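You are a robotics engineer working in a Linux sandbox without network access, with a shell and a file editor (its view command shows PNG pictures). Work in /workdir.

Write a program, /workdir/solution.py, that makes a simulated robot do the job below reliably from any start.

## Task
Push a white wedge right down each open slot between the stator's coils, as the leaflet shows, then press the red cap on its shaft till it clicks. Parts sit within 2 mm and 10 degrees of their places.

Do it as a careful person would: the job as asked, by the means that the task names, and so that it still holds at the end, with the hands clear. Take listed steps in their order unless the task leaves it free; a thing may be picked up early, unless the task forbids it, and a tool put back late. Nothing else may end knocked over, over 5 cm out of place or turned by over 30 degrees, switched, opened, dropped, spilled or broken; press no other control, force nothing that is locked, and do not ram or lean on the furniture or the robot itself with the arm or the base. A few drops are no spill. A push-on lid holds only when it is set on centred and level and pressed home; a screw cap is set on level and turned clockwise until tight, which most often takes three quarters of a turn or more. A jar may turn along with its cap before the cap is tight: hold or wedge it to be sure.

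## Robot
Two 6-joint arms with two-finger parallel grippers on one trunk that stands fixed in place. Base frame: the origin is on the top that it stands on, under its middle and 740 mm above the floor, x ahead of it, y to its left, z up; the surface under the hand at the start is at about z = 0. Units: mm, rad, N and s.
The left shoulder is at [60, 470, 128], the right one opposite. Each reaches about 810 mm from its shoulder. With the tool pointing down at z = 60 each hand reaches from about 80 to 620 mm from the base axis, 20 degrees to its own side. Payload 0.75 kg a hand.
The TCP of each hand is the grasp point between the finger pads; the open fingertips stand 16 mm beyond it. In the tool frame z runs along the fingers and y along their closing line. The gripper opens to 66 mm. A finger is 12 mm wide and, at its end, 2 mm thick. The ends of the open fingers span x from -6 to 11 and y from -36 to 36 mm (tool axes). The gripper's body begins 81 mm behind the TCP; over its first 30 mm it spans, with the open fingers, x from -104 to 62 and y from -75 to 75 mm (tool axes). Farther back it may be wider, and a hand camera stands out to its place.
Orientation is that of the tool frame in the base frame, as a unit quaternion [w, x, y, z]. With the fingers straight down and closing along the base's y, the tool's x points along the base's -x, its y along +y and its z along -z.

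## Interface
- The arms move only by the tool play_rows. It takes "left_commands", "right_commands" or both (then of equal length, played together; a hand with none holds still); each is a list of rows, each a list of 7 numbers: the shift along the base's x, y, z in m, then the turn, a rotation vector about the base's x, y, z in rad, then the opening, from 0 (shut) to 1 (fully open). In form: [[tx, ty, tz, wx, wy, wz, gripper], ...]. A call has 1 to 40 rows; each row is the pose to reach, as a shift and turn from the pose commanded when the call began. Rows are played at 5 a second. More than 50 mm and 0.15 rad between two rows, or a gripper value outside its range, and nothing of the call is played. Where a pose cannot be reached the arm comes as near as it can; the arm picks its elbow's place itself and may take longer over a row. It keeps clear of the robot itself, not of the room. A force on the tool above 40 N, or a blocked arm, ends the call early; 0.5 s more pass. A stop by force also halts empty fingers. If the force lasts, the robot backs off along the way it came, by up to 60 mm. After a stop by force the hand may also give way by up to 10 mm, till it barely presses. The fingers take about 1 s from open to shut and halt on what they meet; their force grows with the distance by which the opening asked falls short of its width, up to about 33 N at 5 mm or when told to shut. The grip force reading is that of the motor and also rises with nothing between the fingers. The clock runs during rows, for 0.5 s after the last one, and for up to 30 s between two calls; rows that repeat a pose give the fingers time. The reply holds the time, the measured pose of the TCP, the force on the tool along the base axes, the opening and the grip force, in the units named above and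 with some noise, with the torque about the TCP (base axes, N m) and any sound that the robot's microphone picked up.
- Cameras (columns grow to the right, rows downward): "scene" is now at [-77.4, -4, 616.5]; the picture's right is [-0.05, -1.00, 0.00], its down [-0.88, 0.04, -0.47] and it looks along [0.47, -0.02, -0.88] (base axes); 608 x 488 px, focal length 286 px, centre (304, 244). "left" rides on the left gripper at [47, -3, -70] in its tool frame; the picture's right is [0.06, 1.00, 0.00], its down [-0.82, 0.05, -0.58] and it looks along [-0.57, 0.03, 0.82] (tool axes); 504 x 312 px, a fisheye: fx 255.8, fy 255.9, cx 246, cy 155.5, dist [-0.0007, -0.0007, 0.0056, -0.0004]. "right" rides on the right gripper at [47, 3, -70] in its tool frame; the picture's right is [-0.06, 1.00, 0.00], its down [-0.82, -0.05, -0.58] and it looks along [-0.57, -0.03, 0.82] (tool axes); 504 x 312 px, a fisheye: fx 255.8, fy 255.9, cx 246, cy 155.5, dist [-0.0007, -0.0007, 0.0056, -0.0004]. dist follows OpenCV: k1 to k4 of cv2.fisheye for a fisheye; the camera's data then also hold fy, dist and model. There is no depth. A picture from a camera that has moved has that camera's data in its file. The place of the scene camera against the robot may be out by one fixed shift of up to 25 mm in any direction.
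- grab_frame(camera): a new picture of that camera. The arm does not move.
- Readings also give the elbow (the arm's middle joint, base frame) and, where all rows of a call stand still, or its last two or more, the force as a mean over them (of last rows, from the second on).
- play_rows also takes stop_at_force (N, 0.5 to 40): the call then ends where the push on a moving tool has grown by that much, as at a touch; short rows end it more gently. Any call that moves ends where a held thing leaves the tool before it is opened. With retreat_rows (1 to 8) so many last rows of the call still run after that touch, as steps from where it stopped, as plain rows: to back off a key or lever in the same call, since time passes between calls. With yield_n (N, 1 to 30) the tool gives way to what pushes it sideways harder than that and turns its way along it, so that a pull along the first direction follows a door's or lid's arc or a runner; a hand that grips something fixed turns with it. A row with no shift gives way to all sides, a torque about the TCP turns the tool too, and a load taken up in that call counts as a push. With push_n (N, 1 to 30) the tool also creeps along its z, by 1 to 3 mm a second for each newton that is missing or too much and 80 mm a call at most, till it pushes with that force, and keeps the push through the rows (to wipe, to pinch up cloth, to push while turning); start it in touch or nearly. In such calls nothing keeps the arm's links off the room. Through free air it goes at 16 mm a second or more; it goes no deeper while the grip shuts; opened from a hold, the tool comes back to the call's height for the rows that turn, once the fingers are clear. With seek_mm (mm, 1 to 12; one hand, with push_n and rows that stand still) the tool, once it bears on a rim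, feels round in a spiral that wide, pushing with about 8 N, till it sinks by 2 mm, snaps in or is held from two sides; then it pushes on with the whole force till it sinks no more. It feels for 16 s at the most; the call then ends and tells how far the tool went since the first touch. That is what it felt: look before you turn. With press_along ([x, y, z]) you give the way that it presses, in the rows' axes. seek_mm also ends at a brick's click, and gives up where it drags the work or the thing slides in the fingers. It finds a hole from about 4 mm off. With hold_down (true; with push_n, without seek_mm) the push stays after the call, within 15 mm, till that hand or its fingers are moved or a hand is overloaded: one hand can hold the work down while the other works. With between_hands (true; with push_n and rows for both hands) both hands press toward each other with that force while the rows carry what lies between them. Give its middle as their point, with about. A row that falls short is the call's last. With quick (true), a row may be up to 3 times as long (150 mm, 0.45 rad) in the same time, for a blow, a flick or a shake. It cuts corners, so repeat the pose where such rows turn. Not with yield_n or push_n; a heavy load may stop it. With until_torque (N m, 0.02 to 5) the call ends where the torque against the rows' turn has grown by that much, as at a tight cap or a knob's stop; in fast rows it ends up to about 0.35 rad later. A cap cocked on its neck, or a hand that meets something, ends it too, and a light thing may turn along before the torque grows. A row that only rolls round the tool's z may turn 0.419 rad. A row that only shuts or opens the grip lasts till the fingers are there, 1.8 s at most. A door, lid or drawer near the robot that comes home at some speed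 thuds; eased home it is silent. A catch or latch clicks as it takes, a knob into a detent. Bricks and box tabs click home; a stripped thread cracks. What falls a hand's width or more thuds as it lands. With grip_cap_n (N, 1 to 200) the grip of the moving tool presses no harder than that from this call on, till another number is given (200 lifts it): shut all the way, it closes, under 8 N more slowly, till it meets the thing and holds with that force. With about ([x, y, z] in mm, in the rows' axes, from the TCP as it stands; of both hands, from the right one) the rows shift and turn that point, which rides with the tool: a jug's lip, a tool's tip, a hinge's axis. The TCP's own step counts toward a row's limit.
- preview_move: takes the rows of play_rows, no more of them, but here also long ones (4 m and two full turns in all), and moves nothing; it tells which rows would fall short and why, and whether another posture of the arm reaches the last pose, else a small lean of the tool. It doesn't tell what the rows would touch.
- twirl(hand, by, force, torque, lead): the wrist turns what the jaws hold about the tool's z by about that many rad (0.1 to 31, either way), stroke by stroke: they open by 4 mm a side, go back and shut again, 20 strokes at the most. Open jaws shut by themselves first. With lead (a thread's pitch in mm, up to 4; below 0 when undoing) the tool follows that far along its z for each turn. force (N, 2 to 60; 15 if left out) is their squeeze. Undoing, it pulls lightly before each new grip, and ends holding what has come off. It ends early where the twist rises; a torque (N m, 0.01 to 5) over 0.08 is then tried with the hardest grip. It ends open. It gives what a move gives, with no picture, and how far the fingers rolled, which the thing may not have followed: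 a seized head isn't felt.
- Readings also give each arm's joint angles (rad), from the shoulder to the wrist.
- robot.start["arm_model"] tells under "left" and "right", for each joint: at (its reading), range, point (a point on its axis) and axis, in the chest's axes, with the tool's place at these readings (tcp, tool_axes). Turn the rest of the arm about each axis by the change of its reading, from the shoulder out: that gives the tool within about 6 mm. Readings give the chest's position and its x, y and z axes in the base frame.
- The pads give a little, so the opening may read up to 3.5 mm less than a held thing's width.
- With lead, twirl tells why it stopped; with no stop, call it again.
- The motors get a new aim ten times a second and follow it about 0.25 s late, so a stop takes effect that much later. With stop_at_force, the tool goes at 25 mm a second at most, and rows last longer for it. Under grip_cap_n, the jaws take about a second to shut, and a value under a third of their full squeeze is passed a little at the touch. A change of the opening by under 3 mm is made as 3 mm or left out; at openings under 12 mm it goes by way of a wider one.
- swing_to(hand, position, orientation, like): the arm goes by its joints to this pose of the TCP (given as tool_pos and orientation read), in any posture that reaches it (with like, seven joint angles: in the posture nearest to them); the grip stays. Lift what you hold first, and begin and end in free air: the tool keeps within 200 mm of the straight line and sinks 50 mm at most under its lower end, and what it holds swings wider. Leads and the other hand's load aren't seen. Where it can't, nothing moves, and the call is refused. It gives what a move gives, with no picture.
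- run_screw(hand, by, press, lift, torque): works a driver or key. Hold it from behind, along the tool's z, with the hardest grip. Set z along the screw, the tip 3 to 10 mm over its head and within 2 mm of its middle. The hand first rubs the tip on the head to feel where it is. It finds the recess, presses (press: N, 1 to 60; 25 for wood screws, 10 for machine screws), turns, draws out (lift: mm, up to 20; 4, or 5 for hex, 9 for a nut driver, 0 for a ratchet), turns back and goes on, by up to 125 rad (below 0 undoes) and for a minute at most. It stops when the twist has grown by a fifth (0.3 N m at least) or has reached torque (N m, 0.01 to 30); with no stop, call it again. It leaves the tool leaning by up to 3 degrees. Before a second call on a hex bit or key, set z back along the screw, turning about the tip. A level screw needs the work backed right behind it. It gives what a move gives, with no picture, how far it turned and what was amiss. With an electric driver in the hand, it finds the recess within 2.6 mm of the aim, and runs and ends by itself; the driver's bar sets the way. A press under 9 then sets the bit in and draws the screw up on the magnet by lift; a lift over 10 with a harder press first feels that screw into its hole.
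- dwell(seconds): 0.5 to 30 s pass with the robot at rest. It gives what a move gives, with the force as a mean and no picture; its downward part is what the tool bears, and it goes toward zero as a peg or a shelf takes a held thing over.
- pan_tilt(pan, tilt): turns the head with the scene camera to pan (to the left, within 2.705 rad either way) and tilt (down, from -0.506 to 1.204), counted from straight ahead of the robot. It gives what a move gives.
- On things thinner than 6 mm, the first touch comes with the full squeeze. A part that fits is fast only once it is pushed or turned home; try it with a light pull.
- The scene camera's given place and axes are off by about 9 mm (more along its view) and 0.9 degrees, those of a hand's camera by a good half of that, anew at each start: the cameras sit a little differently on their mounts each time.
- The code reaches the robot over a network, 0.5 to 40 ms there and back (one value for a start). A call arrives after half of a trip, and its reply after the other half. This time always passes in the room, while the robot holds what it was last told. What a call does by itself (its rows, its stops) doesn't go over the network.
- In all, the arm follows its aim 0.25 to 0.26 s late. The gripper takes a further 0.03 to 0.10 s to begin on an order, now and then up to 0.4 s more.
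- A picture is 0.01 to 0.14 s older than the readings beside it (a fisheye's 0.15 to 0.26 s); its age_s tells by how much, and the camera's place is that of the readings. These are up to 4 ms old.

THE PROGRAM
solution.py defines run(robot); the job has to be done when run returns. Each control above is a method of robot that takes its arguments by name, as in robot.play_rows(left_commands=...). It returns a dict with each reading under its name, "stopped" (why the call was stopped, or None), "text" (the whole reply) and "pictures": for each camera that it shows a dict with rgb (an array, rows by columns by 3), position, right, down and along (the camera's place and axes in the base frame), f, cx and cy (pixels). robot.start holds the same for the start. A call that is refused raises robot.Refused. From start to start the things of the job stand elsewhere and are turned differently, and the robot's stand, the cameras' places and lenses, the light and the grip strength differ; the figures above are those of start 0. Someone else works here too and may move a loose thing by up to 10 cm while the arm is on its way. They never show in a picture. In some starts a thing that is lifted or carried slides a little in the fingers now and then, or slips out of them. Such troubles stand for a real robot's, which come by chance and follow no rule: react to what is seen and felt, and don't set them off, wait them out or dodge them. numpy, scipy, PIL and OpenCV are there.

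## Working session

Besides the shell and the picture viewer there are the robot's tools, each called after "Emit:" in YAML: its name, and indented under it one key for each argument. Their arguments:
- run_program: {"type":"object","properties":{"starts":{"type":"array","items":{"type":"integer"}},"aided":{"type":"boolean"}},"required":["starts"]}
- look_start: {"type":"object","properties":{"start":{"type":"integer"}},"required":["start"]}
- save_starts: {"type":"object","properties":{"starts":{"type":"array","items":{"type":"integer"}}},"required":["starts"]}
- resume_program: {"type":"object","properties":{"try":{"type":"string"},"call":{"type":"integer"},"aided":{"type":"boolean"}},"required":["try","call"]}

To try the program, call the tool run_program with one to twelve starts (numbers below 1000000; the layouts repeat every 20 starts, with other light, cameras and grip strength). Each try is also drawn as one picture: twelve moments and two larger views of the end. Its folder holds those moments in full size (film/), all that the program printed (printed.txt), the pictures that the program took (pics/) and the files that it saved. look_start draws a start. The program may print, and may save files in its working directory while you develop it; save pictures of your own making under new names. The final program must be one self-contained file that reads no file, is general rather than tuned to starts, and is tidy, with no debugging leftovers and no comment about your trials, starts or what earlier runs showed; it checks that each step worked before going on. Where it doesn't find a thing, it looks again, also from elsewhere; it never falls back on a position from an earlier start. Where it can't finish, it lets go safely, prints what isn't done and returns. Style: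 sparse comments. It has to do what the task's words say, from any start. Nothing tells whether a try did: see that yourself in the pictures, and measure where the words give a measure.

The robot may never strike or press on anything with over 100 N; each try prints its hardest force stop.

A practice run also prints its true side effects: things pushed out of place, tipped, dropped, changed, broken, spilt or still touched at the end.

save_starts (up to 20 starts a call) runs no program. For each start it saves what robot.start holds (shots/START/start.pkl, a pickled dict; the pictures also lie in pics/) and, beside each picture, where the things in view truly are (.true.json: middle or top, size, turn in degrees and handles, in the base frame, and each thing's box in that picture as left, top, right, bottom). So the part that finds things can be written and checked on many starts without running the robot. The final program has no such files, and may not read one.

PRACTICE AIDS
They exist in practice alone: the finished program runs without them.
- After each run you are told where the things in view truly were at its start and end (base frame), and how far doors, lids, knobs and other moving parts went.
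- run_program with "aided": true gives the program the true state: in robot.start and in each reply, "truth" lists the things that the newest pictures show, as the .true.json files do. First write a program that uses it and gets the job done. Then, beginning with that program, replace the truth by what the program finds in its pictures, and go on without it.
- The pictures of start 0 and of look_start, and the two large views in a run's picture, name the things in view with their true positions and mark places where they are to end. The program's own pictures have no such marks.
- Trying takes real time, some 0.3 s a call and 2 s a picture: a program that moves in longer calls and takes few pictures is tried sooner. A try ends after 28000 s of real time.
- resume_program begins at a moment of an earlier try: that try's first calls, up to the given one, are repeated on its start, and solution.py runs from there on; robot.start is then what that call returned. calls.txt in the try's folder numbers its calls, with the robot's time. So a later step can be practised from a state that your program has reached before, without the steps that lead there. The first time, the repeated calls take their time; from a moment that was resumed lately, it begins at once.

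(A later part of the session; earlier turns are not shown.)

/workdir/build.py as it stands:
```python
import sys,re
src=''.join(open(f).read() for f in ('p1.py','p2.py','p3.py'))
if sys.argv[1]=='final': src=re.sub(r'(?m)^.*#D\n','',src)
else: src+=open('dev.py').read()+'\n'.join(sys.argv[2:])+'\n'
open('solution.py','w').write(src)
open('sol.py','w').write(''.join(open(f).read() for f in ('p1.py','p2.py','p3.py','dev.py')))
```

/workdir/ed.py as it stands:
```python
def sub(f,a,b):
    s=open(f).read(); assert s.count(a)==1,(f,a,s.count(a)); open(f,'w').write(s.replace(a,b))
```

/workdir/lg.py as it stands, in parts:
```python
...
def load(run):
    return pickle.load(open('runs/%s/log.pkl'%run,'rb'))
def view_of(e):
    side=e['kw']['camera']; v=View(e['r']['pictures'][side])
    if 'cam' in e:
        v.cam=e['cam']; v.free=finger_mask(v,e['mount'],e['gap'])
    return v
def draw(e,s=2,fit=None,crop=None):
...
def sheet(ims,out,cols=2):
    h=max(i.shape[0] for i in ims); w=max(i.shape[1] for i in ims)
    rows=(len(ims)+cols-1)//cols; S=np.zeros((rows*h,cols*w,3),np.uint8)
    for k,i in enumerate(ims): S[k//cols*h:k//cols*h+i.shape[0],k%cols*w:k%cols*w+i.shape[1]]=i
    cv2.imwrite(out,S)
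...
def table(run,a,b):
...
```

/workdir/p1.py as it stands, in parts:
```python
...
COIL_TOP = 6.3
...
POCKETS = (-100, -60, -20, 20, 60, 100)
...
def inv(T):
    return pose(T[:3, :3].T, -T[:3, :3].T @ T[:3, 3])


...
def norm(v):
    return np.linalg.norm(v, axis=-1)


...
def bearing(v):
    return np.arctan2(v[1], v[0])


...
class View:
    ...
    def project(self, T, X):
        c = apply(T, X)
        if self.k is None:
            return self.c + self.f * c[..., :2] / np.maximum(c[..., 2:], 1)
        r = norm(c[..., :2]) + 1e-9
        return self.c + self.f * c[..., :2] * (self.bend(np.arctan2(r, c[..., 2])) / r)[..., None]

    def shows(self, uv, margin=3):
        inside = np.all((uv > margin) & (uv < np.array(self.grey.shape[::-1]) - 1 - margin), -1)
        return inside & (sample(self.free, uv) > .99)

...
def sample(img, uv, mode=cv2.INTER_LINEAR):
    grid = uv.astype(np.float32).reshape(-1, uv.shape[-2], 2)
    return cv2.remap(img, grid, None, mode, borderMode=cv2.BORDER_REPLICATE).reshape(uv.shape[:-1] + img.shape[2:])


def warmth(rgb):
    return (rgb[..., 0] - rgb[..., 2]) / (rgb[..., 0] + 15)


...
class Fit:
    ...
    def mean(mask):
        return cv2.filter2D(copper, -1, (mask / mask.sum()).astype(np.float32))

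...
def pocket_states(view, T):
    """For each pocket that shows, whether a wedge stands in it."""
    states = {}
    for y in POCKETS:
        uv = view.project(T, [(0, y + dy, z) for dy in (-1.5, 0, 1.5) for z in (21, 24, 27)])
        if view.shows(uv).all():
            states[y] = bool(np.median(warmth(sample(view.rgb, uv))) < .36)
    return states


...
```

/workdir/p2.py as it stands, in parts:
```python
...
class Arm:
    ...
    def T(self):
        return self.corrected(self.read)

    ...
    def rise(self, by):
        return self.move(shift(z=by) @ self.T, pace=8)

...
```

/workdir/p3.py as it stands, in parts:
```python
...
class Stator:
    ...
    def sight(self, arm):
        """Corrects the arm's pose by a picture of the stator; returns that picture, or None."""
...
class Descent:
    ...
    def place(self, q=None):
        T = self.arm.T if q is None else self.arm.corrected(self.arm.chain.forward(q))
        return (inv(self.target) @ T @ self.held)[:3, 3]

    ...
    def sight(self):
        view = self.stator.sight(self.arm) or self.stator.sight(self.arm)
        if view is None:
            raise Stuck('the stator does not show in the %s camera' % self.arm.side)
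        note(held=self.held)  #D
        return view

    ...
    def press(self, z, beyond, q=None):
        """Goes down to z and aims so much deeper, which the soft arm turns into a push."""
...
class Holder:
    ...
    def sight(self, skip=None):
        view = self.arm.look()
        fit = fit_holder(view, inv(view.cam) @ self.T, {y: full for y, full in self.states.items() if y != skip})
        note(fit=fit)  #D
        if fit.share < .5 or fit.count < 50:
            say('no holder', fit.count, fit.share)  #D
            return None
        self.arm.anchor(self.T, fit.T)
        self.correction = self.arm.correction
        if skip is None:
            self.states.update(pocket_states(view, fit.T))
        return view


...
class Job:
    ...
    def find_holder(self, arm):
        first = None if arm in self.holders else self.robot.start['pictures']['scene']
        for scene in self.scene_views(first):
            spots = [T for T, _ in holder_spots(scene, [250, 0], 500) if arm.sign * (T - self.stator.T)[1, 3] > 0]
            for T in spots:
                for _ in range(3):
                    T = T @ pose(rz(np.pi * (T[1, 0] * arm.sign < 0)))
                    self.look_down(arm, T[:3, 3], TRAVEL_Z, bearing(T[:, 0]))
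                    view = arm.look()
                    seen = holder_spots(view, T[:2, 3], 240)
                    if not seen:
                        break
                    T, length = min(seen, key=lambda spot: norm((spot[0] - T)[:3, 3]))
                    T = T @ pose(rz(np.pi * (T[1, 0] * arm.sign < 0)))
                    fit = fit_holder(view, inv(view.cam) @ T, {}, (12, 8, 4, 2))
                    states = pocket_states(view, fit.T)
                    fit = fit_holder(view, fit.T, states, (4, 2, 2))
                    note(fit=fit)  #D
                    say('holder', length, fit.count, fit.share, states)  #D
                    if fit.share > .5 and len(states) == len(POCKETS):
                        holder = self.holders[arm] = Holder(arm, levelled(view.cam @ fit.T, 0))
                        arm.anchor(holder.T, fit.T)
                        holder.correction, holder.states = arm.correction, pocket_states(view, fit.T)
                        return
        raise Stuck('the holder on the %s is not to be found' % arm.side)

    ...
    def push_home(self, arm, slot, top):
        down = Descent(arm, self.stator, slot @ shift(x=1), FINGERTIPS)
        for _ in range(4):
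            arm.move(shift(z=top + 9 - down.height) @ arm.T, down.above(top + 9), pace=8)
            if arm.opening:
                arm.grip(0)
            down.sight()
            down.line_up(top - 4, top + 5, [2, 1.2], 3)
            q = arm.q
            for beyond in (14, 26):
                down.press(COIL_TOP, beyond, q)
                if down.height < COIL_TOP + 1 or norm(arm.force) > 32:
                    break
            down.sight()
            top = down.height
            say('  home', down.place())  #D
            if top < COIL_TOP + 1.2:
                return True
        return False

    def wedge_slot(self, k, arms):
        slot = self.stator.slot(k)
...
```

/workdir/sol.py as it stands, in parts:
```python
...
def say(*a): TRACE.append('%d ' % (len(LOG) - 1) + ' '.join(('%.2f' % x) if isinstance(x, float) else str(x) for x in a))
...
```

View /workdir/pics/v.png

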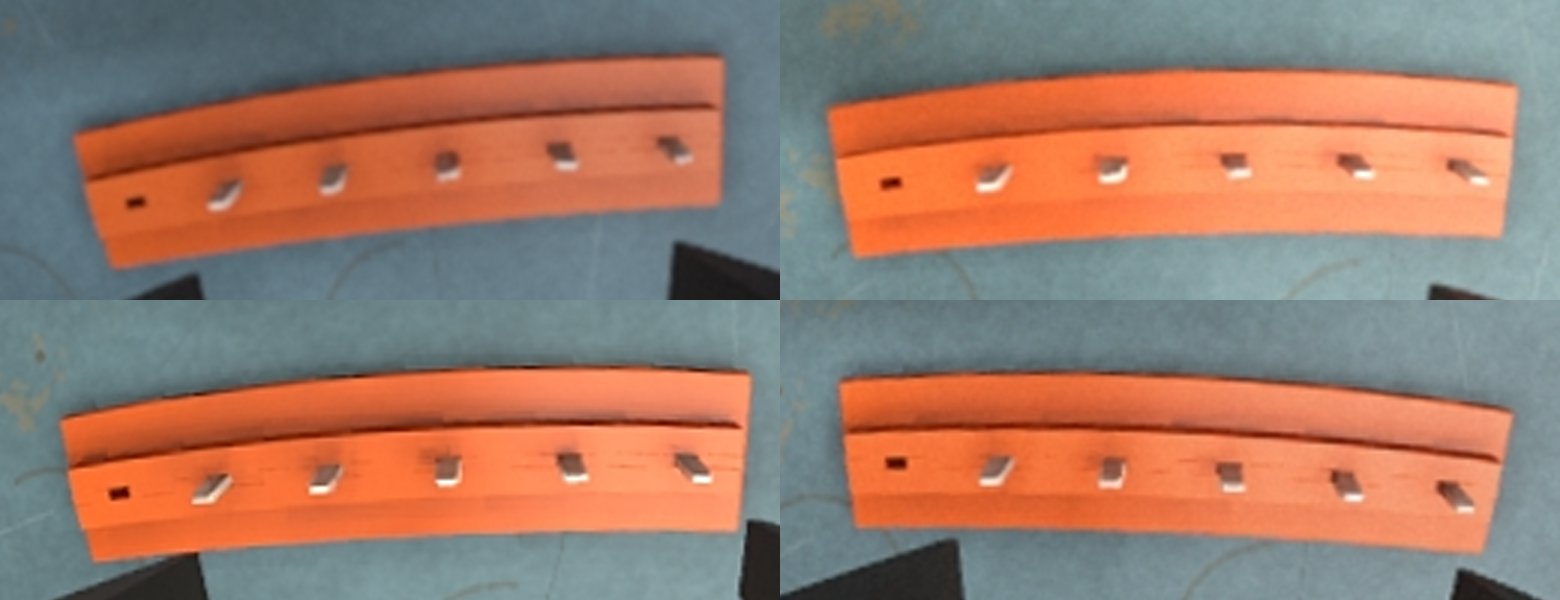

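View /workdir/pics/v2.png

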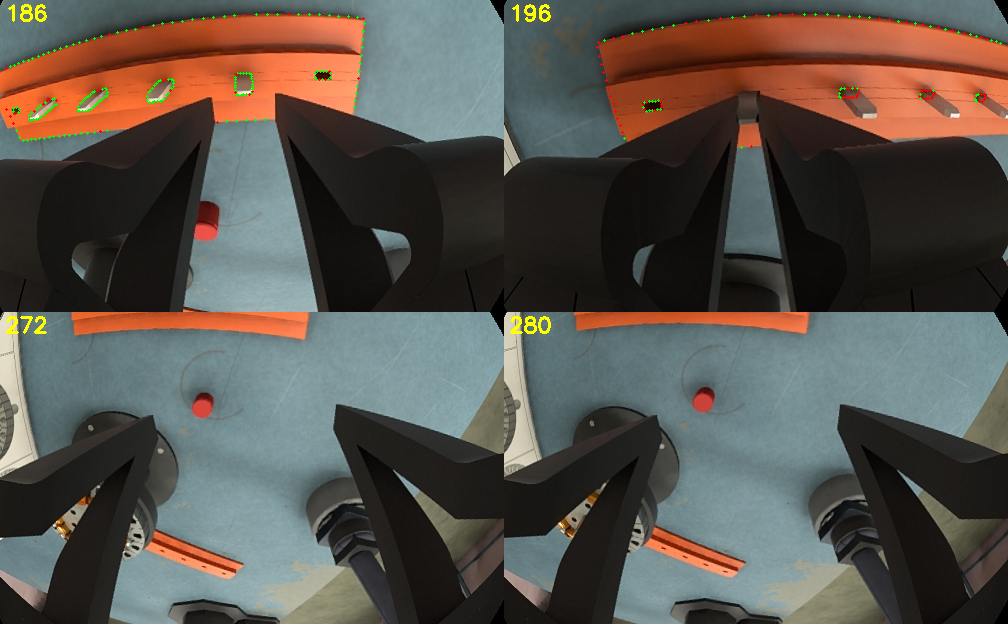

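```bash
cd /workdir && python3 -c "
from lg import *
st,L=load('012_start9')
ims=[]
for i in (222,228,231,236,239,241):
    e=dict(L[i]); e['fit']=None; ims.append(draw(e,4,crop=(200,50,330,170)))
sheet(ims,'pics/v.png',3)
table('012_start9',20,50)
"
```

```text
20 grab_frame ['pick_wedge', 'wedge_slot', 'work']
21 play_rows ['move', 'travel', 'start_wedge'] 37.1 right [129.  -93.8 161.8] [1. 3. 6.] 6.2 33.4
22 grab_frame ['sight', 'sight', 'start_wedge']
23 play_rows ['land', 'line_up', 'start_wedge'] 39.0 right [130.  -93.9 150.9] [-0.  2.  5.] 6.2 32.7
24 play_rows ['land', 'line_up', 'start_wedge'] 41.0 right [130.4 -94.6 151.8] [-1.  3.  6.] 6.2 33.2
25 play_rows ['land', 'line_up', 'start_wedge'] 42.9 right [129.6 -94.4 150.2] [-0.  3.  6.] 6.2 32.9
26 grab_frame ['sight', 'sight', 'line_up']
27 play_rows ['land', 'line_up', 'start_wedge'] 44.9 right [129.7 -94.4 152.3] [-0.  2.  7.] 6.2 32.6
28 grab_frame ['sight', 'sight', 'line_up']
29 play_rows ['land', 'line_up', 'start_wedge'] 46.9 right [130.  -93.6 153.7] [-0.  2.  7.] 6.2 32.2
30 play_rows ['land', 'line_up', 'start_wedge'] 48.8 right [131.1 -93.5 152.8] [0. 2. 6.] 6.2 32.7
31 play_rows ['land', 'line_up', 'start_wedge'] 50.7 right [130.4 -94.8 152.2] [-1.  3.  7.] 6.2 33.0
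32 play_rows ['land', 'line_up', 'start_wedge'] 52.7 right [130.3 -94.2 152.4] [0. 3. 7.] 6.2 33.3
33 grab_frame ['sight', 'sight', 'line_up']
34 play_rows ['land', 'line_up', 'start_wedge'] 54.7 right [129.6 -93.5 152.5] [-0.  0.  4.] 6.2 32.7
35 play_rows ['land', 'line_up', 'start_wedge'] 56.6 right [130.  -93.3 152.5] [-0.  4.  7.] 6.2 32.7
36 play_rows ['land', 'line_up', 'start_wedge'] 58.5 right [130.8 -94.6 152. ] [1. 4. 6.] 6.2 33.0
37 play_rows ['land', 'line_up', 'start_wedge'] 60.5 right [130.1 -94.4 152.6] [0. 3. 6.] 6.2 33.3
38 grab_frame ['sight', 'sight', 'line_up']
39 play_rows ['land', 'line_up', 'start_wedge'] 62.5 right [131.  -94.3 152.1] [-0.  2.  7.] 6.2 33.1
40 grab_frame ['sight', 'sight', 'line_up']
41 play_rows ['land', 'line_up', 'start_wedge'] 64.5 right [130.  -93.6 152.9] [0. 1. 5.] 6.2 33.0
42 play_rows ['land', 'line_up', 'start_wedge'] 66.5 right [129.6 -94.9 152.2] [0. 3. 7.] 6.2 33.1
43 play_rows ['land', 'line_up', 'start_wedge'] 68.4 right [129.7 -93.4 152.9] [-0.  3.  6.] 6.2 33.0
44 play_rows ['land', 'line_up', 'start_wedge'] 70.3 right [130.9 -94.3 152.2] [1. 2. 5.] 6.2 33.1
45 play_rows ['land', 'line_up', 'start_wedge'] 72.3 right [130.  -94.2 151.8] [1. 4. 6.] 6.2 32.5
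46 grab_frame ['sight', 'sight', 'line_up']
47 play_rows ['land', 'line_up', 'start_wedge'] 74.5 right [131.1 -95.3 150. ] [0. 4. 5.] 6.2 32.4
48 play_rows ['land', 'line_up', 'start_wedge'] 76.4 right [130.3 -94.6 150.7] [-1. -3.  2.] 6.2 32.6
49 grab_frame ['sight', 'sight', 'line_up']
```

View /workdir/pics/v.png

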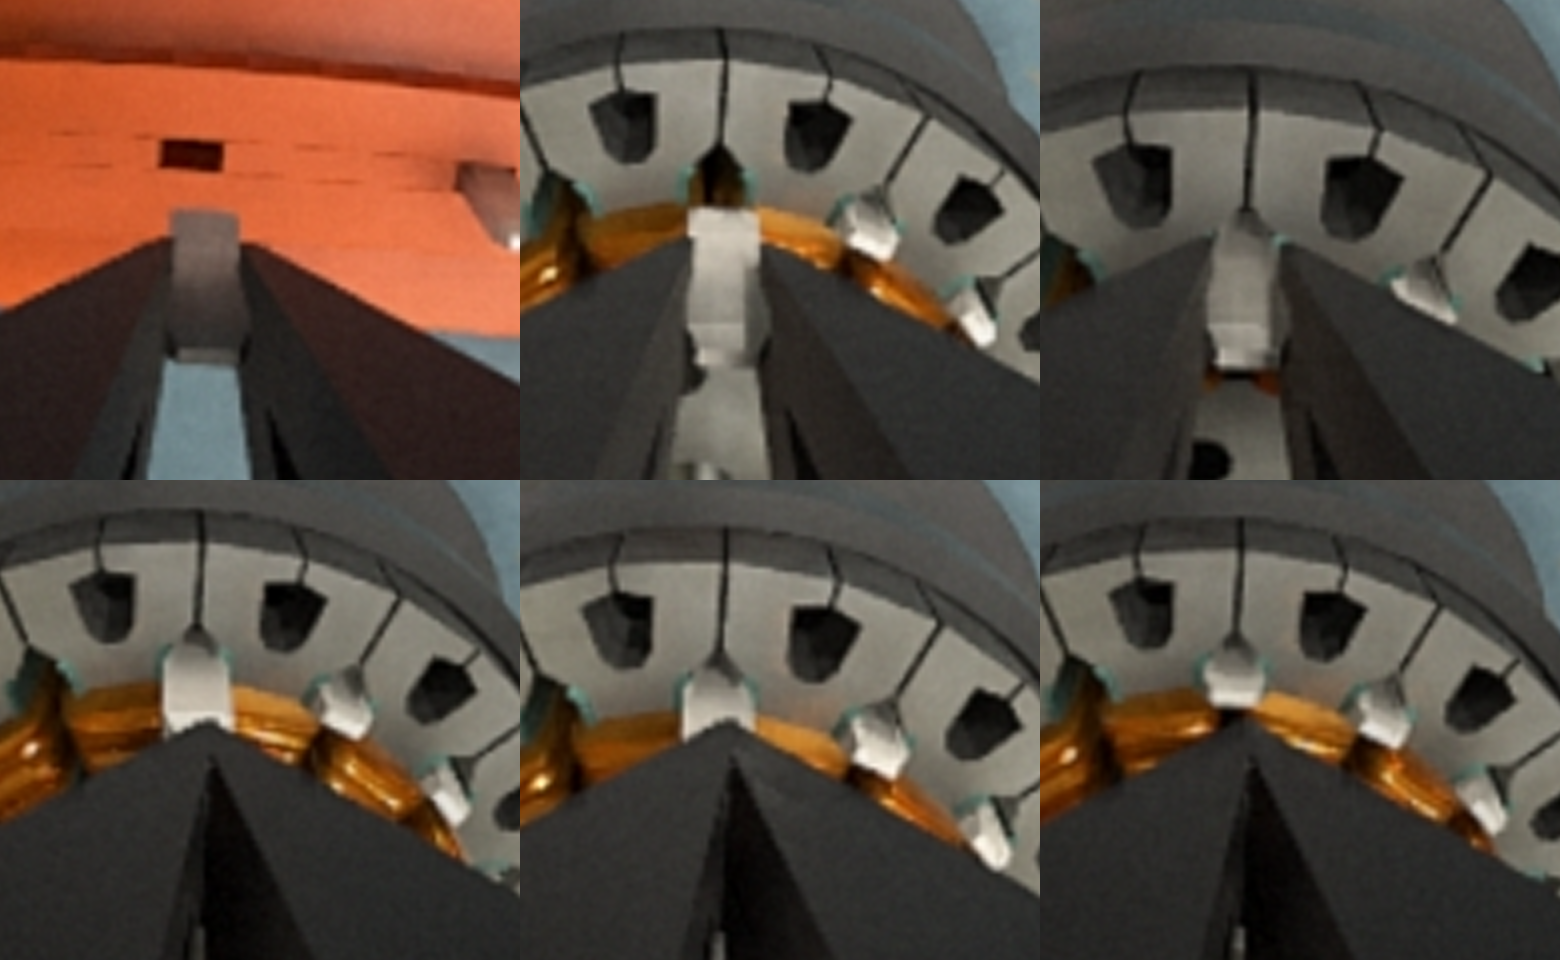

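```bash
cd /workdir && python3 - <<'EOF'
from ed import sub
sub('p1.py',"""        uv = view.project(T, [(0, y + dy, z) for dy in (-1.5, 0, 1.5) for z in (21, 24, 27)])
        if view.shows(uv).all():
            states[y] = bool(np.median(warmth(sample(view.rgb, uv))) < .36)
""","""        uv = view.project(T, [[(0, y + dy, z) for dy in (-1.5, 0, 1.5)] for z in range(21, 39, 2)])
        if view.shows(uv).all():
            beside = view.project(T, [(0, y + dy, 16) for dy in (-20, -12, 12, 20)])
            states[y] = bool(warmth(sample(view.rgb, uv)).mean(1).min() < .65 * warmth(sample(view.rgb, beside)).max())
""")
sub('p3.py',"""        if fit.share < .5 or fit.count < 50:
""","""        jump = norm((self.T @ inv(fit.T) - view.cam)[:3, 3])
        if fit.share < .45 or fit.count < 45 or jump > 25:
""")
sub('p3.py',"say('no holder', fit.count, fit.share)","say('no holder', fit.count, fit.share, jump)")
sub('p3.py',"TRAVEL_Z, bearing(T[:, 0]))\n","TRAVEL_Z, bearing(T[:, 0]), self.stator.corrections.get(arm))\n")
sub('p3.py',"""                down.press(COIL_TOP, beyond, q)
                if down.height < COIL_TOP + 1 or norm(arm.force) > 32:
                    break
            down.sight()
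            top = down.height
            say('  home', down.place())  #D
            if top < COIL_TOP + 1.2:
                return True
        return False
""","""                down.press(COIL_TOP, beyond, q)
                down.sight()
                top = down.height
                if top < COIL_TOP + 1 or arm.force[2] > 28:
                    break
            say('  home', down.place())  #D
            if top < COIL_TOP + 1.2:
                break
        arm.rise(16)
        return top < COIL_TOP + 1.2
""")
EOF
python3 build.py dev LIMIT=16 && cat > t3.py <<'EOF'
from lg import *
full=[];empty=[]
for run in ('012_start1','012_start2','012_start4','012_start9','011_start0','011_start3'):
    st,L=load(run)
    for i,e in enumerate(L):
        if e.get('call')=='grab_frame' and 'fit' in e and e['fit']['share']>.6 and (e['who'][1]=='find_holder' or e['who'][1:3]==['sight','pick_wedge'] and e['gap']>10):
            view=view_of(e); T=e['fit']['T']
            for y in POCKETS:
                uv = view.project(T, [[(0, y + dy, z) for dy in (-1.5, 0, 1.5)] for z in range(21, 39, 2)])
                if view.shows(uv).all():
                    beside = view.project(T, [(0, y + dy, 16) for dy in (-20, -12, 12, 20)])
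                    full.append(warmth(sample(view.rgb, uv)).mean(1).min() / warmth(sample(view.rgb, beside)).max())
print(np.histogram(full,np.arange(-.2,1.3,.1)))
EOF
python3 t3.py
```

```text
(array([  0,   5,  66, 113,  32,  10,   0,   0,   0,   0,  10,  50,   2,   0]), array([-0.2, -0.1,  0. ,  0.1,  0.2,  0.3,  0.4,  0.5,  0.6,  0.7,  0.8,  0.9,  1. ,  1.1,  1.2]))
```

Emit:
run_program:
  starts: [5,6,7,8,15,16]
  aided: true

```text
start 5: the program ran to its end; ended at 495 s after 378 calls; force stops 1, the hardest at 102 N; side effects: none; picture: runs/013_start5/film.png
truly, at the start (base frame, mm): hard slot wedge middle [121.0, 229.0, 22.0], turned -119.0 degrees; hard slot wedge middle [156.0, 210.0, 22.0], turned -119.0 degrees; hard slot wedge middle [191.0, 190.0, 22.0], turned -119.0 degrees; hard slot wedge middle [226.0, 171.0, 22.0], turned -119.0 degrees; hard slot wedge middle [261.0, 152.0, 22.0], turned -119.0 degrees; hard slot wedge middle [296.0, 132.0, 22.0], turned -119.0 degrees; hard slot wedge middle [127.0, -225.0, 22.0], turned -95.0 degrees; hard slot wedge middle [166.0, -229.0, 22.0], turned -95.0 degrees; hard slot wedge middle [206.0, -232.0, 22.0], turned -95.0 degrees; hard slot wedge middle [246.0, -235.0, 22.0], turned -95.0 degrees; hard slot wedge middle [286.0, -238.0, 22.0], turned -95.0 degrees; shaft cap middle [140.0, -141.0, 12.0], turned 4.0 degrees; half-wedged stator middle [260.0, 0.0, 74.0], turned -90.0 degrees; wedge holder middle [226.0, -233.0, 8.0], turned -95.0 degrees; wedge holder middle [208.0, 181.0, 8.0], turned -119.0 degrees; wedging leaflet middle [526.0, 40.0, 133.0], turned -81.0 degrees
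truly, at the end (base frame, mm): hard slot wedge middle [259.0, 48.0, 101.0], turned -90.0 degrees; hard slot wedge middle [226.0, 34.0, 101.0], turned -44.0 degrees; hard slot wedge middle [215.0, 19.0, 101.0], turned -22.0 degrees; hard slot wedge middle [241.0, 45.0, 101.0], turned -67.0 degrees; hard slot wedge middle [277.0, 45.0, 101.0], turned -112.0 degrees; hard slot wedge middle [215.0, -18.0, 101.0], turned -157.0 degrees; hard slot wedge middle [226.0, -33.0, 101.0], turned -135.0 degrees; hard slot wedge middle [260.0, -47.0, 101.0], turned -89.0 degrees; hard slot wedge middle [278.0, -43.0, 101.0], turned -67.0 degrees; hard slot wedge middle [242.0, -43.0, 101.0], turned -112.0 degrees; shaft cap middle [119.0, -146.0, 10.0], turned -78.0 degrees; wedge holder middle [226.0, -234.0, 8.0], turned -94.0 degrees; half-wedged stator middle [259.0, 1.0, 74.0], turned -90.0 degrees; wedge holder middle [208.0, 181.0, 8.0], turned -119.0 degrees; wedging leaflet middle [526.0, 40.0, 133.0], turned -81.0 degrees
Not done: the cap is not to be found

start 6: the program ran to its end; ended at 560 s after 419 calls; force stops 0; side effects: none; picture: runs/013_start6/film.png
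truly, at the start (base frame, mm): hard slot wedge middle [237.0, 180.0, 22.0], turned -70.0 degrees; hard slot wedge middle [275.0, 193.0, 22.0], turned -70.0 degrees; hard slot wedge middle [313.0, 207.0, 22.0], turned -70.0 degrees; hard slot wedge middle [350.0, 221.0, 22.0], turned -70.0 degrees; hard slot wedge middle [388.0, 235.0, 22.0], turned -70.0 degrees; hard slot wedge middle [425.0, 249.0, 22.0], turned -70.0 degrees; hard slot wedge middle [295.0, -147.0, 22.0], turned -115.0 degrees; hard slot wedge middle [331.0, -164.0, 22.0], turned -115.0 degrees; hard slot wedge middle [367.0, -181.0, 22.0], turned -115.0 degrees; hard slot wedge middle [404.0, -198.0, 22.0], turned -115.0 degrees; hard slot wedge middle [440.0, -214.0, 22.0], turned -115.0 degrees; shaft cap middle [174.0, 20.0, 12.0], turned -103.0 degrees; half-wedged stator middle [360.0, 0.0, 74.0], turned -90.0 degrees; wedge holder middle [331.0, 214.0, 8.0], turned -70.0 degrees; wedge holder middle [386.0, -189.0, 8.0], turned -115.0 degrees; wedging leaflet middle [650.0, 102.0, 133.0], turned -95.0 degrees
truly, at the end (base frame, mm): hard slot wedge middle [313.0, 0.0, 101.0], turned 0.0 degrees; hard slot wedge middle [316.0, -18.0, 101.0], turned -158.0 degrees; hard slot wedge middle [327.0, -34.0, 101.0], turned -135.0 degrees; hard slot wedge middle [360.0, -47.0, 101.0], turned -90.0 degrees; hard slot wedge middle [378.0, -44.0, 101.0], turned -67.0 degrees; hard slot wedge middle [342.0, -44.0, 101.0], turned -112.0 degrees; shaft cap middle [163.0, 2.0, 10.0], turned -54.0 degrees; half-wedged stator middle [360.0, 0.0, 74.0], turned -90.0 degrees; wedge holder middle [333.0, 215.0, 8.0], turned -70.0 degrees; wedge holder middle [386.0, -189.0, 8.0], turned -115.0 degrees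; wedging leaflet middle [650.0, 102.0, 133.0], turned -95.0 degrees
Not done: the cap is not to be found

start 7: the program ran to its end; ended at 560 s after 423 calls; force stops 0; side effects: none; picture: runs/013_start7/film.png
truly, at the start (base frame, mm): hard slot wedge middle [274.0, 131.0, 22.0], turned -88.0 degrees; hard slot wedge middle [314.0, 132.0, 22.0], turned -88.0 degrees; hard slot wedge middle [354.0, 133.0, 22.0], turned -88.0 degrees; hard slot wedge middle [434.0, 136.0, 22.0], turned -88.0 degrees; hard slot wedge middle [474.0, 137.0, 22.0], turned -88.0 degrees; hard slot wedge middle [175.0, -245.0, 22.0], turned -71.0 degrees; hard slot wedge middle [213.0, -232.0, 22.0], turned -71.0 degrees; hard slot wedge middle [251.0, -219.0, 22.0], turned -71.0 degrees; hard slot wedge middle [289.0, -206.0, 22.0], turned -71.0 degrees; hard slot wedge middle [327.0, -193.0, 22.0], turned -71.0 degrees; shaft cap middle [168.0, 11.0, 12.0], turned -58.0 degrees; half-wedged stator middle [360.0, 0.0, 74.0], turned -90.0 degrees; wedge holder middle [270.0, -213.0, 8.0], turned -71.0 degrees; wedge holder middle [374.0, 134.0, 8.0], turned -88.0 degrees; wedging leaflet middle [665.0, -106.0, 133.0], turned -99.0 degrees
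truly, at the end (base frame, mm): hard slot wedge middle [360.0, 48.0, 101.0], turned -90.0 degrees; hard slot wedge middle [327.0, 34.0, 101.0], turned -45.0 degrees; hard slot wedge middle [317.0, 18.0, 101.0], turned -22.0 degrees; hard slot wedge middle [342.0, 44.0, 101.0], turned -67.0 degrees; hard slot wedge middle [379.0, 44.0, 101.0], turned -113.0 degrees; hard slot wedge middle [327.0, -33.0, 101.0], turned -134.0 degrees; hard slot wedge middle [360.0, -47.0, 101.0], turned -90.0 degrees; hard slot wedge middle [378.0, -44.0, 101.0], turned -68.0 degrees; hard slot wedge middle [342.0, -44.0, 101.0], turned -113.0 degrees; shaft cap middle [161.0, -7.0, 10.0], turned -76.0 degrees; half-wedged stator middle [360.0, 0.0, 74.0], turned -90.0 degrees; wedge holder middle [271.0, -213.0, 8.0], turned -71.0 degrees; wedge holder middle [378.0, 134.0, 8.0], turned -88.0 degrees
Not done: the cap is not to be found

start 8: the program ran to its end; ended at 648 s after 466 calls; force stops 1, the hardest at 40 N; side effects: none; picture: runs/013_start8/film.png
truly, at the start (base frame, mm): hard slot wedge middle [81.0, 241.0, 22.0], turned -88.0 degrees; hard slot wedge middle [121.0, 243.0, 22.0], turned -88.0 degrees; hard slot wedge middle [161.0, 245.0, 22.0], turned -88.0 degrees; hard slot wedge middle [200.0, 246.0, 22.0], turned -88.0 degrees; hard slot wedge middle [232.0, -193.0, 22.0], turned -87.0 degrees; hard slot wedge middle [272.0, -191.0, 22.0], turned -87.0 degrees; hard slot wedge middle [312.0, -188.0, 22.0], turned -87.0 degrees; hard slot wedge middle [352.0, -186.0, 22.0], turned -87.0 degrees; hard slot wedge middle [392.0, -183.0, 22.0], turned -87.0 degrees; shaft cap middle [100.0, 5.0, 12.0], turned -50.0 degrees;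 half-wedged stator middle [310.0, 50.0, 74.0], turned -90.0 degrees; wedge holder middle [180.0, 245.0, 8.0], turned -88.0 degrees; wedging leaflet middle [592.0, 98.0, 133.0], turned -106.0 degrees; wedge holder middle [332.0, -187.0, 8.0], turned -87.0 degrees
truly, at the end (base frame, mm): shaft cap middle [173.0, 13.0, 10.0], turned -76.0 degrees; half-wedged stator middle [310.0, 50.0, 74.0], turned -90.0 degrees; wedge holder middle [332.0, -187.0, 8.0], turned -86.0 degrees; wedge holder middle [181.0, 246.0, 8.0], turned -88.0 degrees; wedging leaflet middle [592.0, 98.0, 133.0], turned -106.0 degrees
Not done: the cap cannot be picked up

start 15: the program ran to its end; ended at 603 s after 440 calls; force stops 0; side effects: none; picture: runs/013_start15/film.png
truly, at the start (base frame, mm): hard slot wedge middle [257.0, -256.0, 22.0], turned 73.0 degrees; hard slot wedge middle [219.0, -244.0, 22.0], turned 73.0 degrees; hard slot wedge middle [181.0, -233.0, 22.0], turned 73.0 degrees; hard slot wedge middle [142.0, -221.0, 22.0], turned 73.0 degrees; hard slot wedge middle [104.0, -210.0, 22.0], turned 73.0 degrees; hard slot wedge middle [66.0, -198.0, 22.0], turned 73.0 degrees; hard slot wedge middle [240.0, 236.0, 22.0], turned 83.0 degrees; hard slot wedge middle [200.0, 240.0, 22.0], turned 83.0 degrees; hard slot wedge middle [160.0, 245.0, 22.0], turned 83.0 degrees; hard slot wedge middle [120.0, 250.0, 22.0], turned 83.0 degrees; hard slot wedge middle [81.0, 255.0, 22.0], turned 83.0 degrees; shaft cap middle [165.0, 93.0, 12.0], turned -11.0 degrees; half-wedged stator middle [140.0, 0.0, 74.0], turned 90.0 degrees; wedge holder middle [162.0, -227.0, 8.0], turned 73.0 degrees; wedge holder middle [140.0, 248.0, 8.0],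 turned 83.0 degrees
truly, at the end (base frame, mm): hard slot wedge middle [174.0, 33.0, 101.0], turned 45.0 degrees; hard slot wedge middle [159.0, 44.0, 101.0], turned 67.0 degrees; shaft cap middle [202.0, 189.0, 10.0], turned 129.0 degrees; wedge holder middle [140.0, 249.0, 8.0], turned 83.0 degrees; half-wedged stator middle [140.0, 0.0, 74.0], turned 90.0 degrees; wedge holder middle [162.0, -229.0, 8.0], turned 73.0 degrees; wedging leaflet middle [-173.0, 87.0, 133.0], turned 92.0 degrees
Not done: the cap is not to be found

start 16: the program ran to its end; ended at 696 s after 495 calls; force stops 0; side effects: none; picture: runs/013_start16/film.png
truly, at the start (base frame, mm): hard slot wedge middle [203.0, 225.0, 22.0], turned -111.0 degrees; hard slot wedge middle [240.0, 211.0, 22.0], turned -111.0 degrees; hard slot wedge middle [277.0, 197.0, 22.0], turned -111.0 degrees; hard slot wedge middle [315.0, 183.0, 22.0], turned -111.0 degrees; hard slot wedge middle [352.0, 169.0, 22.0], turned -111.0 degrees; hard slot wedge middle [390.0, 154.0, 22.0], turned -111.0 degrees; hard slot wedge middle [103.0, -240.0, 22.0], turned -101.0 degrees; hard slot wedge middle [143.0, -248.0, 22.0], turned -101.0 degrees; hard slot wedge middle [182.0, -255.0, 22.0], turned -101.0 degrees; hard slot wedge middle [221.0, -262.0, 22.0], turned -101.0 degrees; hard slot wedge middle [261.0, -270.0, 22.0], turned -101.0 degrees; shaft cap middle [199.0, -51.0, 12.0], turned -86.0 degrees; half-wedged stator middle [310.0, -50.0, 74.0], turned -90.0 degrees; wedge holder middle [202.0, -259.0, 8.0], turned -101.0 degrees; wedge holder middle [296.0, 190.0, 8.0], turned -111.0 degrees; wedging leaflet middle [575.0, -174.0, 133.0], turned -96.0 degrees
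truly, at the end (base frame, mm): hard slot wedge middle [266.0, -67.0, 101.0], turned 21.0 degrees; hard slot wedge middle [267.0, -31.0, 101.0], turned -23.0 degrees; hard slot wedge middle [276.0, -83.0, 101.0], turned -136.0 degrees; hard slot wedge middle [221.0, -263.0, 22.0], turned -100.0 degrees; shaft cap middle [207.0, -57.0, 10.0], turned -154.0 degrees; half-wedged stator middle [310.0, -50.0, 74.0], turned -91.0 degrees; wedge holder middle [201.0, -259.0, 8.0], turned -100.0 degrees; wedge holder middle [301.0, 188.0, 8.0], turned -111.0 degrees; wedging leaflet middle [575.0, -174.0, 133.0], turned -96.0 degrees
Not done: the cap is not to be found
```

```bash
cd /workdir; cat > sm.py <<'EOF'
import sys,glob,re
import numpy as np
for d in sorted(glob.glob('runs/%s_*'%sys.argv[1]),key=lambda s:int(s.split('start')[1].split('_')[0])):
    if len(sys.argv)>2 and d.split('start')[1] not in sys.argv[2:]: continue
    try: T=open(d+'/trace.txt').read().split('\n')
    except: print(d,'no trace'); continue
    print('==',d)
    homes=[float(l.strip(' ]').split()[-1]) for l in T if ' home ' in l]
    print('  homes',np.round(homes,1).tolist())
    incap=False
    for l in T:
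        w=l.split()
        if len(w)<2: continue
        if w[1]=='cap': incap=True
        if incap or w[1] not in ('SLOT','picked','miss','press','home','stator','holder','inhand'): print('  ',l[:210])
EOF
python3 sm.py 013
```

```text
== runs/013_start5
  homes [7.1, 7.1, 7.0, 7.1, 7.1, 7.1, 6.9, 6.7, 6.8, 6.8, 6.9]
   10 tops [1.4 1.6 1.6 0.1 0.  0.  0.1 0.1 0.1 0.  0.1 0.1 0.  0.1 1.5 1.6]
   29   MISS [ 0.15 -1.41 -0.13]
   116 no holder 78 0.43 2.90
   241 !! ['move', 'rise'] ['stopped in row 1 (right hand): the force on the tool passed its limit at 102 N (the readings are from after the stop); the commanded pose is now the measured one']
   349 tops [1.3 1.5 1.4 1.8 1.9 1.3 1.2 1.2 0.9 1.1 1.1 1.1 1.7 1.8 1.6 1.6]
   354 cap [ 137.21 -137.44   -1.92] 29 0.81
   354 cap grasp right [-88.07   0.  ]
   356 cap [ 137.74 -136.91   -2.81] 50 0.93
   358 cap gap 17.60
   360 cap held [ 3.92  0.   24.58] [-0.55  0.33  0.   -1.27  0.16 -0.  ] 19 0.40 17.50
   366 cap [ 117.17 -144.89   -3.75] 4 0.11
   370 cap [ 121.09 -145.96   -5.17] 6 0.17
   374 cap [ 118.82 -153.5    10.7 ] 12 0.32
   378 cap [ 117.83 -148.36   -3.18] 7 0.18
== runs/013_start6
  homes [7.0, 6.9, 7.0, 6.9, 7.0, 7.0, 6.6, 6.6, 6.7, 6.6, 6.6]
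   10 tops [1.3 1.6 1.6 0.1 0.  0.  0.1 0.1 0.1 0.  0.2 0.  0.  0.  1.5 1.6]
   289   MISS [-0.55  0.99 -0.25]
   375 tops [1.2 1.7 1.5 1.4 1.7 1.1 1.1 1.  1.  1.  1.  1.  1.5 1.4 1.5 1.2]
   380 cap [176.68  18.94  -2.98] 32 0.84
   380 cap grasp left [104.5   0. ]
   382 cap [176.36  20.29  -1.21] 58 0.89
   387 cap gap 17.00
   389 cap held [ 3.22  0.   23.  ] [-0.45  0.69 -0.   -1.93 -0.16 -0.4 ] 21 0.43 16.80
   395 cap [180.6   18.32  -1.95] 36 0.95
   395 cap grasp left [104.95   0.  ]
   397 cap [179.09  19.54  -1.46] 57 0.88
   399 cap gap 17.30
   401 cap held [ 3.61  0.   22.56] [-0.41  0.37  0.   -1.34 -0.26  0.03] 20 0.39 17.00
   407 cap [161.28  -5.93   0.28] 10 0.26
   411 cap [161.72  -6.85   1.43] 12 0.32
   415 cap [159.09  -7.19   6.57] 10 0.26
   419 cap [162.26  -4.89  -2.95] 9 0.24
== runs/013_start7
  homes [6.9, 6.9, 6.9, 7.0, 6.9, 6.9, 6.7, 6.7, 6.6, 6.5, 6.6]
   10 tops [1.4 1.4 1.6 0.1 0.  0.  0.1 0.1 0.3 0.  0.1 0.1 0.  0.  1.5 1.3]
   113   MISS [-1.49 -0.68  5.97]
   132 no holder 69 0.41 3.81
   203 no holder 56 0.44 2.18
   323   MISS [-0.5   1.43  0.06]
   342 no holder 75 0.43 5.80
   378 tops [1.2 1.2 1.  1.6 1.5 1.  1.  1.  1.1 1.1 1.  1.1 1.5 1.4 1.4 1.4]
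   383 cap [170.17  20.56  -3.31] 32 0.84
   383 cap grasp left [103.77   0.  ]
   385 cap [172.18  22.18  -3.45] 51 0.81
   388 cap gap 17.60
   390 cap held [ 3.13  0.   22.68] [ 0.4   0.17 -0.   -0.66  0.34 -0.06] 14 0.33 17.20
   396 cap [173.02  19.34  -3.73] 29 0.76
   396 cap grasp left [104.08   0.  ]
   398 cap [175.26  22.    -4.22] 50 0.79
   401 cap gap 17.40
   403 cap held [ 3.66  0.   23.05] [ 0.1   0.08  0.   -0.76 -0.08  0.17] 20 0.45 16.90
   409 cap [160.04  -7.15   6.93] 7 0.18
   414 cap [164.88   1.     1.74] 10 0.26
   419 cap [160.73  -7.11   6.31] 9 0.24
   423 cap [159.49  -1.18  -4.6 ] 5 0.13
== runs/013_start8
  homes [6.7, 19.7, 6.6, 6.8, 6.6, 6.8, 6.7, 6.8, 6.8, 6.9, 6.9, 6.9]
   10 tops [1.3 2.1 2.  0.2 0.  0.  0.2 0.2 0.1 0.  0.1 0.1 0.  0.  1.6 1.5]
   57   MISS [-0.64 -1.17 -0.32]
   70 !! ['press', 'push_home'] ['stopped in row 6 (left hand): the force on the tool passed its limit at 40 N (the readings are from after the stop); the commanded pose is now the measured one']
   406 tops [1.5 2.  1.9 1.9 2.  2.1 2.1 2.1 0.9 1.1 1.4 1.6 1.9 1.7 1.9 1.8]
   411 cap [ 92.02 -11.77  -6.09] 28 0.74
   411 cap grasp right [-64.  20.]
   414 cap [100.47  -7.13  -6.39] 48 0.83
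   416 cap gap 17.70
   418 cap held [ 7.27  0.   23.94] [-0.18  1.75  0.   -2.03 -0.35  1.67] 21 0.43 17.70
   424 cap [ 92.55 -11.98  -4.91] 34 0.89
   424 cap grasp right [-64.07  20.  ]
   427 cap [139.9  -10.4   -6.37] 38 0.78
   432 cap [148.88 -14.51  -5.2 ] 27 0.71
   432 cap grasp left [100.39   0.  ]
   434 cap [154.14  -8.01  -3.84] 49 0.80
   437 cap gap 17.70
   439 cap held [ 3.74  0.   22.92] [ 0.37  0.68 -0.    0.68 -0.08 -0.88] 18 0.36 17.70
   445 cap [149.45 -15.04  -5.32] 33 0.87
   445 cap grasp left [100.45   0.  ]
   447 cap [154.97  -8.86  -4.17] 49 0.80
   450 cap gap 17.40
   452 cap held [ 4.19  0.   23.95] [ 0.    0.28  0.    0.91 -0.05 -0.5 ] 21 0.42 16.80
   458 cap [149.67 -15.74  -4.9 ] 33 0.87
   458 cap grasp left [100.46   0.  ]
   460 cap [154.95  -9.28  -4.42] 57 0.93
   463 cap gap 17.40
   465 cap held [ 3.55  0.   22.42] [ 0.    0.03  0.    0.8   0.45 -0.19] 17 0.36 17.40
== runs/013_start15
  homes [6.6, 6.5, 6.5, 6.5, 6.6, 6.4, 6.8, 6.8, 6.9, 6.8, 6.8]
   10 tops [0.1 0.  0.  0.  0.  0.  2.  1.7 1.7 1.4 1.6 0.  0.  0.  0.  0. ]
   230   MISS [-0.24 -0.97  0.01]
   307   MISS [ 0.45 -1.84 -0.04]
   399 tops [1.1 1.1 1.  1.  1.4 1.6 1.6 2.  1.5 1.8 1.7 1.8 1.8 1.  1.  1.1]
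   404 cap [170.78  75.51  -4.02] 27 0.75
   404 cap grasp left [75.68 30.  ]
   406 cap [177.97  85.78  -0.67] 57 0.90
   409 cap gap 0.00
   415 cap [180.26 167.45  -1.48] 27 0.71
   415 cap grasp left [126.67   0.  ]
   417 cap [183.49 170.43  -1.28] 59 0.94
   420 cap gap 17.10
   422 cap held [ 3.14  0.   24.86] [-0.47 -0.14  0.   -0.31 -0.74 -0.34] 20 0.41 17.10
   428 cap [201.96 178.71  15.07] 9 0.24
   432 cap [208.6  176.28  -1.46] 11 0.29
   436 cap [201.26 178.01  12.08] 11 0.29
   440 cap [204.81 178.39   9.83] 7 0.18
== runs/013_start16
  homes [6.6, 6.7, 6.6, 6.6, 6.7, 6.6, 6.7, 6.8, 6.7, 6.6]
   10 tops [1.8 2.  1.6 0.1 0.  0.  0.1 0.1 0.  0.  0.  0.  0.  0.  1.7 1.7]
   212 no holder 93 0.42 3.37
   212 no grip 6.10
   224 no holder 94 0.42 2.53
   224 no grip 6.10
   237 no holder 80 0.36 2.21
   237 no grip 6.10
   249 no holder 93 0.42 2.32
   249 no grip 6.10
   449 tops [1.6 1.9 1.9 1.6 1.6 1.3 1.6 1.4 0.1 1.2 1.  1.  1.9 1.8 1.7 1.8]
   454 cap [195.1  -49.91  -2.89] 33 0.92
   454 cap grasp right [-152.85   30.  ]
   456 cap [196.58 -46.38  -4.18] 47 0.73
   458 cap gap 17.40
   460 cap held [ 7.4   0.   22.85] [-0.66  3.36  0.01 -1.38  0.33  1.46] 23 0.50 17.20
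   466 cap [202.53 -42.88  -3.24] 19 0.50
   471 cap [193.66 -40.2   -3.6 ] 31 0.82
   471 cap grasp right [-152.3   30. ]
   473 cap [194.36 -36.23  -3.76] 49 0.77
   475 cap gap 17.40
   477 cap held [ 7.32  0.   22.52] [-0.28  2.61 -0.   -1.57  0.36  1.4 ] 22 0.48 17.20
   483 cap [193.78 -59.04  11.49] 9 0.24
   487 cap [201.25 -57.18   4.09] 6 0.16
   491 cap [195.39 -58.62   6.39] 8 0.21
   495 cap [202.49 -55.34   2.55] 11 0.29
```

```bash
cd /workdir && awk '$1>=222 && $1<=250' runs/013_start5/trace.txt | cut -c1-160; python3 -c "
from lg import *
table('013_start5',234,246)
st,L=load('013_start5')
for i in (237,239,241):
  if 'right_commands' in L[i]['kw']: print(i); print(np.array(L[i]['kw']['right_commands'])*[1000,1000,1000,57,57,57,66]); print(L[i]['q']*1000,L[i]['qc']*1000)
print(L[241]['r']['text'])
ims=[]
for run,i in (('013_start5',360),('013_start8',418),('013_start16',460),('013_start5',366),('013_start16',212),('013_start7',132),('013_start5',116),('013_start5',240)):
    st,L=load(run); ims.append(draw(L[i],2,crop=(60,0,450,200)))
sheet(ims,'pics/v.png',2)
"
```

```text
224 picked -60 lean 0 [ 3.96 -0.   34.87] [ 0.25  0.68  0.34 -0.08  0.21  0.06] 0.62 6.20
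230   miss [-0.22  0.17]
231   press -4 6 [ 0.07 -0.42 -7.35] [ -6. -10.   2.]
232   press -12.50 12 [  0.14  -0.52 -11.62] [-3. -6. 16.]
239   press 6.30 14 [-0.96 -1.11  7.34] [ -5. -15.  13.]
240   home [-1.2  -0.68  6.7 ]
241 !! ['move', 'rise'] ['stopped in row 1 (right hand): the force on the tool passed its limit at 102 N (the readings are from after the stop); the commanded p
241 SLOT 11 right
250 holder 246.98 91 0.72 {-100: False, -60: False, -20: True, 20: True, 60: True, 100: False}
250 SLOT 11 right
234 play_rows ['relax', 'start_wedge', 'wedge_slot'] 312.6 right [232.8 -38.6 134.6] [-2. -4. -1.] 6.2 32.8
235 play_rows ['grip', 'start_wedge', 'wedge_slot'] 314.0 right [233.9 -39.3 134.7] [-4. -6. -3.] 15.3 0.1
236 play_rows ['move', 'push_home', 'wedge_slot'] 315.9 right [231.6 -39.5 156.5] [ 8. 20.  4.] 15.3 0.0
237 play_rows ['grip', 'push_home', 'wedge_slot'] 316.8 right [231.6 -39.5 156.4] [ 7. 19.  4.] 0.0 24.4
238 grab_frame ['sight', 'sight', 'push_home']
239 play_rows ['press', 'push_home', 'wedge_slot'] 319.8 right [232.  -37.9 135. ] [ -5. -15.  13.] 0.0 24.5
240 grab_frame ['sight', 'sight', 'push_home']
241 play_rows ['move', 'rise', 'push_home'] 320.4 right [237.7 -39.2 134.6] [4. 5. 2.] 0.0 0.1
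242 play_rows ['move', 'travel', 'pick_wedge'] 322.1 right [235.9 -37.4 216.1] [ -6. -14.  -9.] 22.0 0.0
243 swing_to ['travel', 'pick_wedge', 'wedge_slot'] 322.9 right [235.6 -37.7 222. ] [ -5. -12.  -9.] 22.0 0.2
244 play_rows ['move', 'travel', 'pick_wedge'] 326.2 right [ 329.9 -246.6   72.8] [1. 2. 6.] 22.0 0.1
245 grab_frame ['sight', 'pick_wedge', 'wedge_slot']
237
[[0. 0. 0. 0. 0. 0. 0.]]
[1181.    406.24 1244.86   24.25 1535.08  381.33] [1181.91  359.61 1247.6    25.67 1528.92  378.46]
239
[[  1.74   2.4  -17.71  -2.17   0.8   -0.2    0.  ]
 [  1.78   2.49 -21.53  -2.62   0.98  -0.2    0.  ]
 [  1.81   2.56 -25.35  -3.06   1.17  -0.2    0.  ]
 [  1.82   2.59 -29.17  -3.51   1.35  -0.2    0.  ]
 [  1.82   2.59 -32.98  -3.95   1.53  -0.2    0.  ]
 [  1.81   2.57 -36.8   -4.4    1.71  -0.2    0.  ]
 [  1.79   2.52 -40.61  -4.84   1.89  -0.2    0.  ]
 [  1.76   2.44 -44.42  -5.29   2.08  -0.2    0.  ]
 [  1.71   2.33 -48.23  -5.73   2.26  -0.2    0.  ]
 [  1.66   2.19 -52.04  -6.18   2.44  -0.2    0.  ]
 [  1.59   2.02 -55.84  -6.62   2.62  -0.2    0.  ]
 [  1.59   2.02 -55.84  -6.62   2.62  -0.2    0.  ]]
[1182.16  453.73 1242.49   22.75 1533.84  381.27] [1181.    482.97 1242.95   24.25 1535.08  381.33]
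241
[[ 0.64  2.19 35.15  4.15 -1.79  0.06  0.  ]
 [ 0.49  1.83 41.7   4.53 -1.95  0.05  0.  ]
 [ 0.35  1.49 48.05  4.53 -1.95  0.03  0.  ]
 [ 0.27  1.29 51.86  4.53 -1.95  0.02  0.  ]
 [ 0.23  1.18 53.76  4.53 -1.95  0.02  0.  ]
 [ 0.21  1.13 54.52  4.53 -1.95  0.01  0.  ]]
[1175.4   456.42 1239.24    9.63 1532.97  380.06] [1182.16  402.91 1184.91   22.72 1586.64  383.59]
time_s: 320.4
left_tool_pos: [334.5, 370.2, 261.1]
left_orientation: [-0.006, 0.705, 0.709, -0.012]
left_contact_force: [2.7, -1.0, 4.2]
left_wrist_torque: [0.14, 0.3, -0.01]
left_finger_gap: 65.4
left_finger_force: 0.1
left_joint angles: [0.337, -0.204, 0.0, 1.684, 0.017, 1.684, -1.227]
left_elbow: [58.1, 470.9, 434.0]
right_tool_pos: [237.7, -39.2, 134.6]
right_orientation: [-0.034, -0.386, 0.921, -0.027]
right_contact_force: [4.0, 4.9, 2.4]
right_wrist_torque: [-0.14, -0.06, 0.03]
right_finger_gap: 0.0
right_finger_force: 0.1
right_joint angles: [1.176, 0.457, 0.0, 1.239, 0.009, 1.534, 0.38]
right_elbow: [131.0, -298.8, 371.1]
right joints allow a turn about the tool's z of: [2.618, -3.316]
chest position: [0.0, -0.0, 127.9]
chest axes: [[1.0, 0.0, 0.0], [0.0, 1.0, 0.0], [0.0, 0.0, 1.0]]
head pan, tilt: [0.002, 1.1]
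stops so far: 1, the hardest at 102 N
stopped in row 1 (right hand): the force on the tool passed its limit at 102 N (the readings are from after the stop); the commanded pose is now the measured one
```

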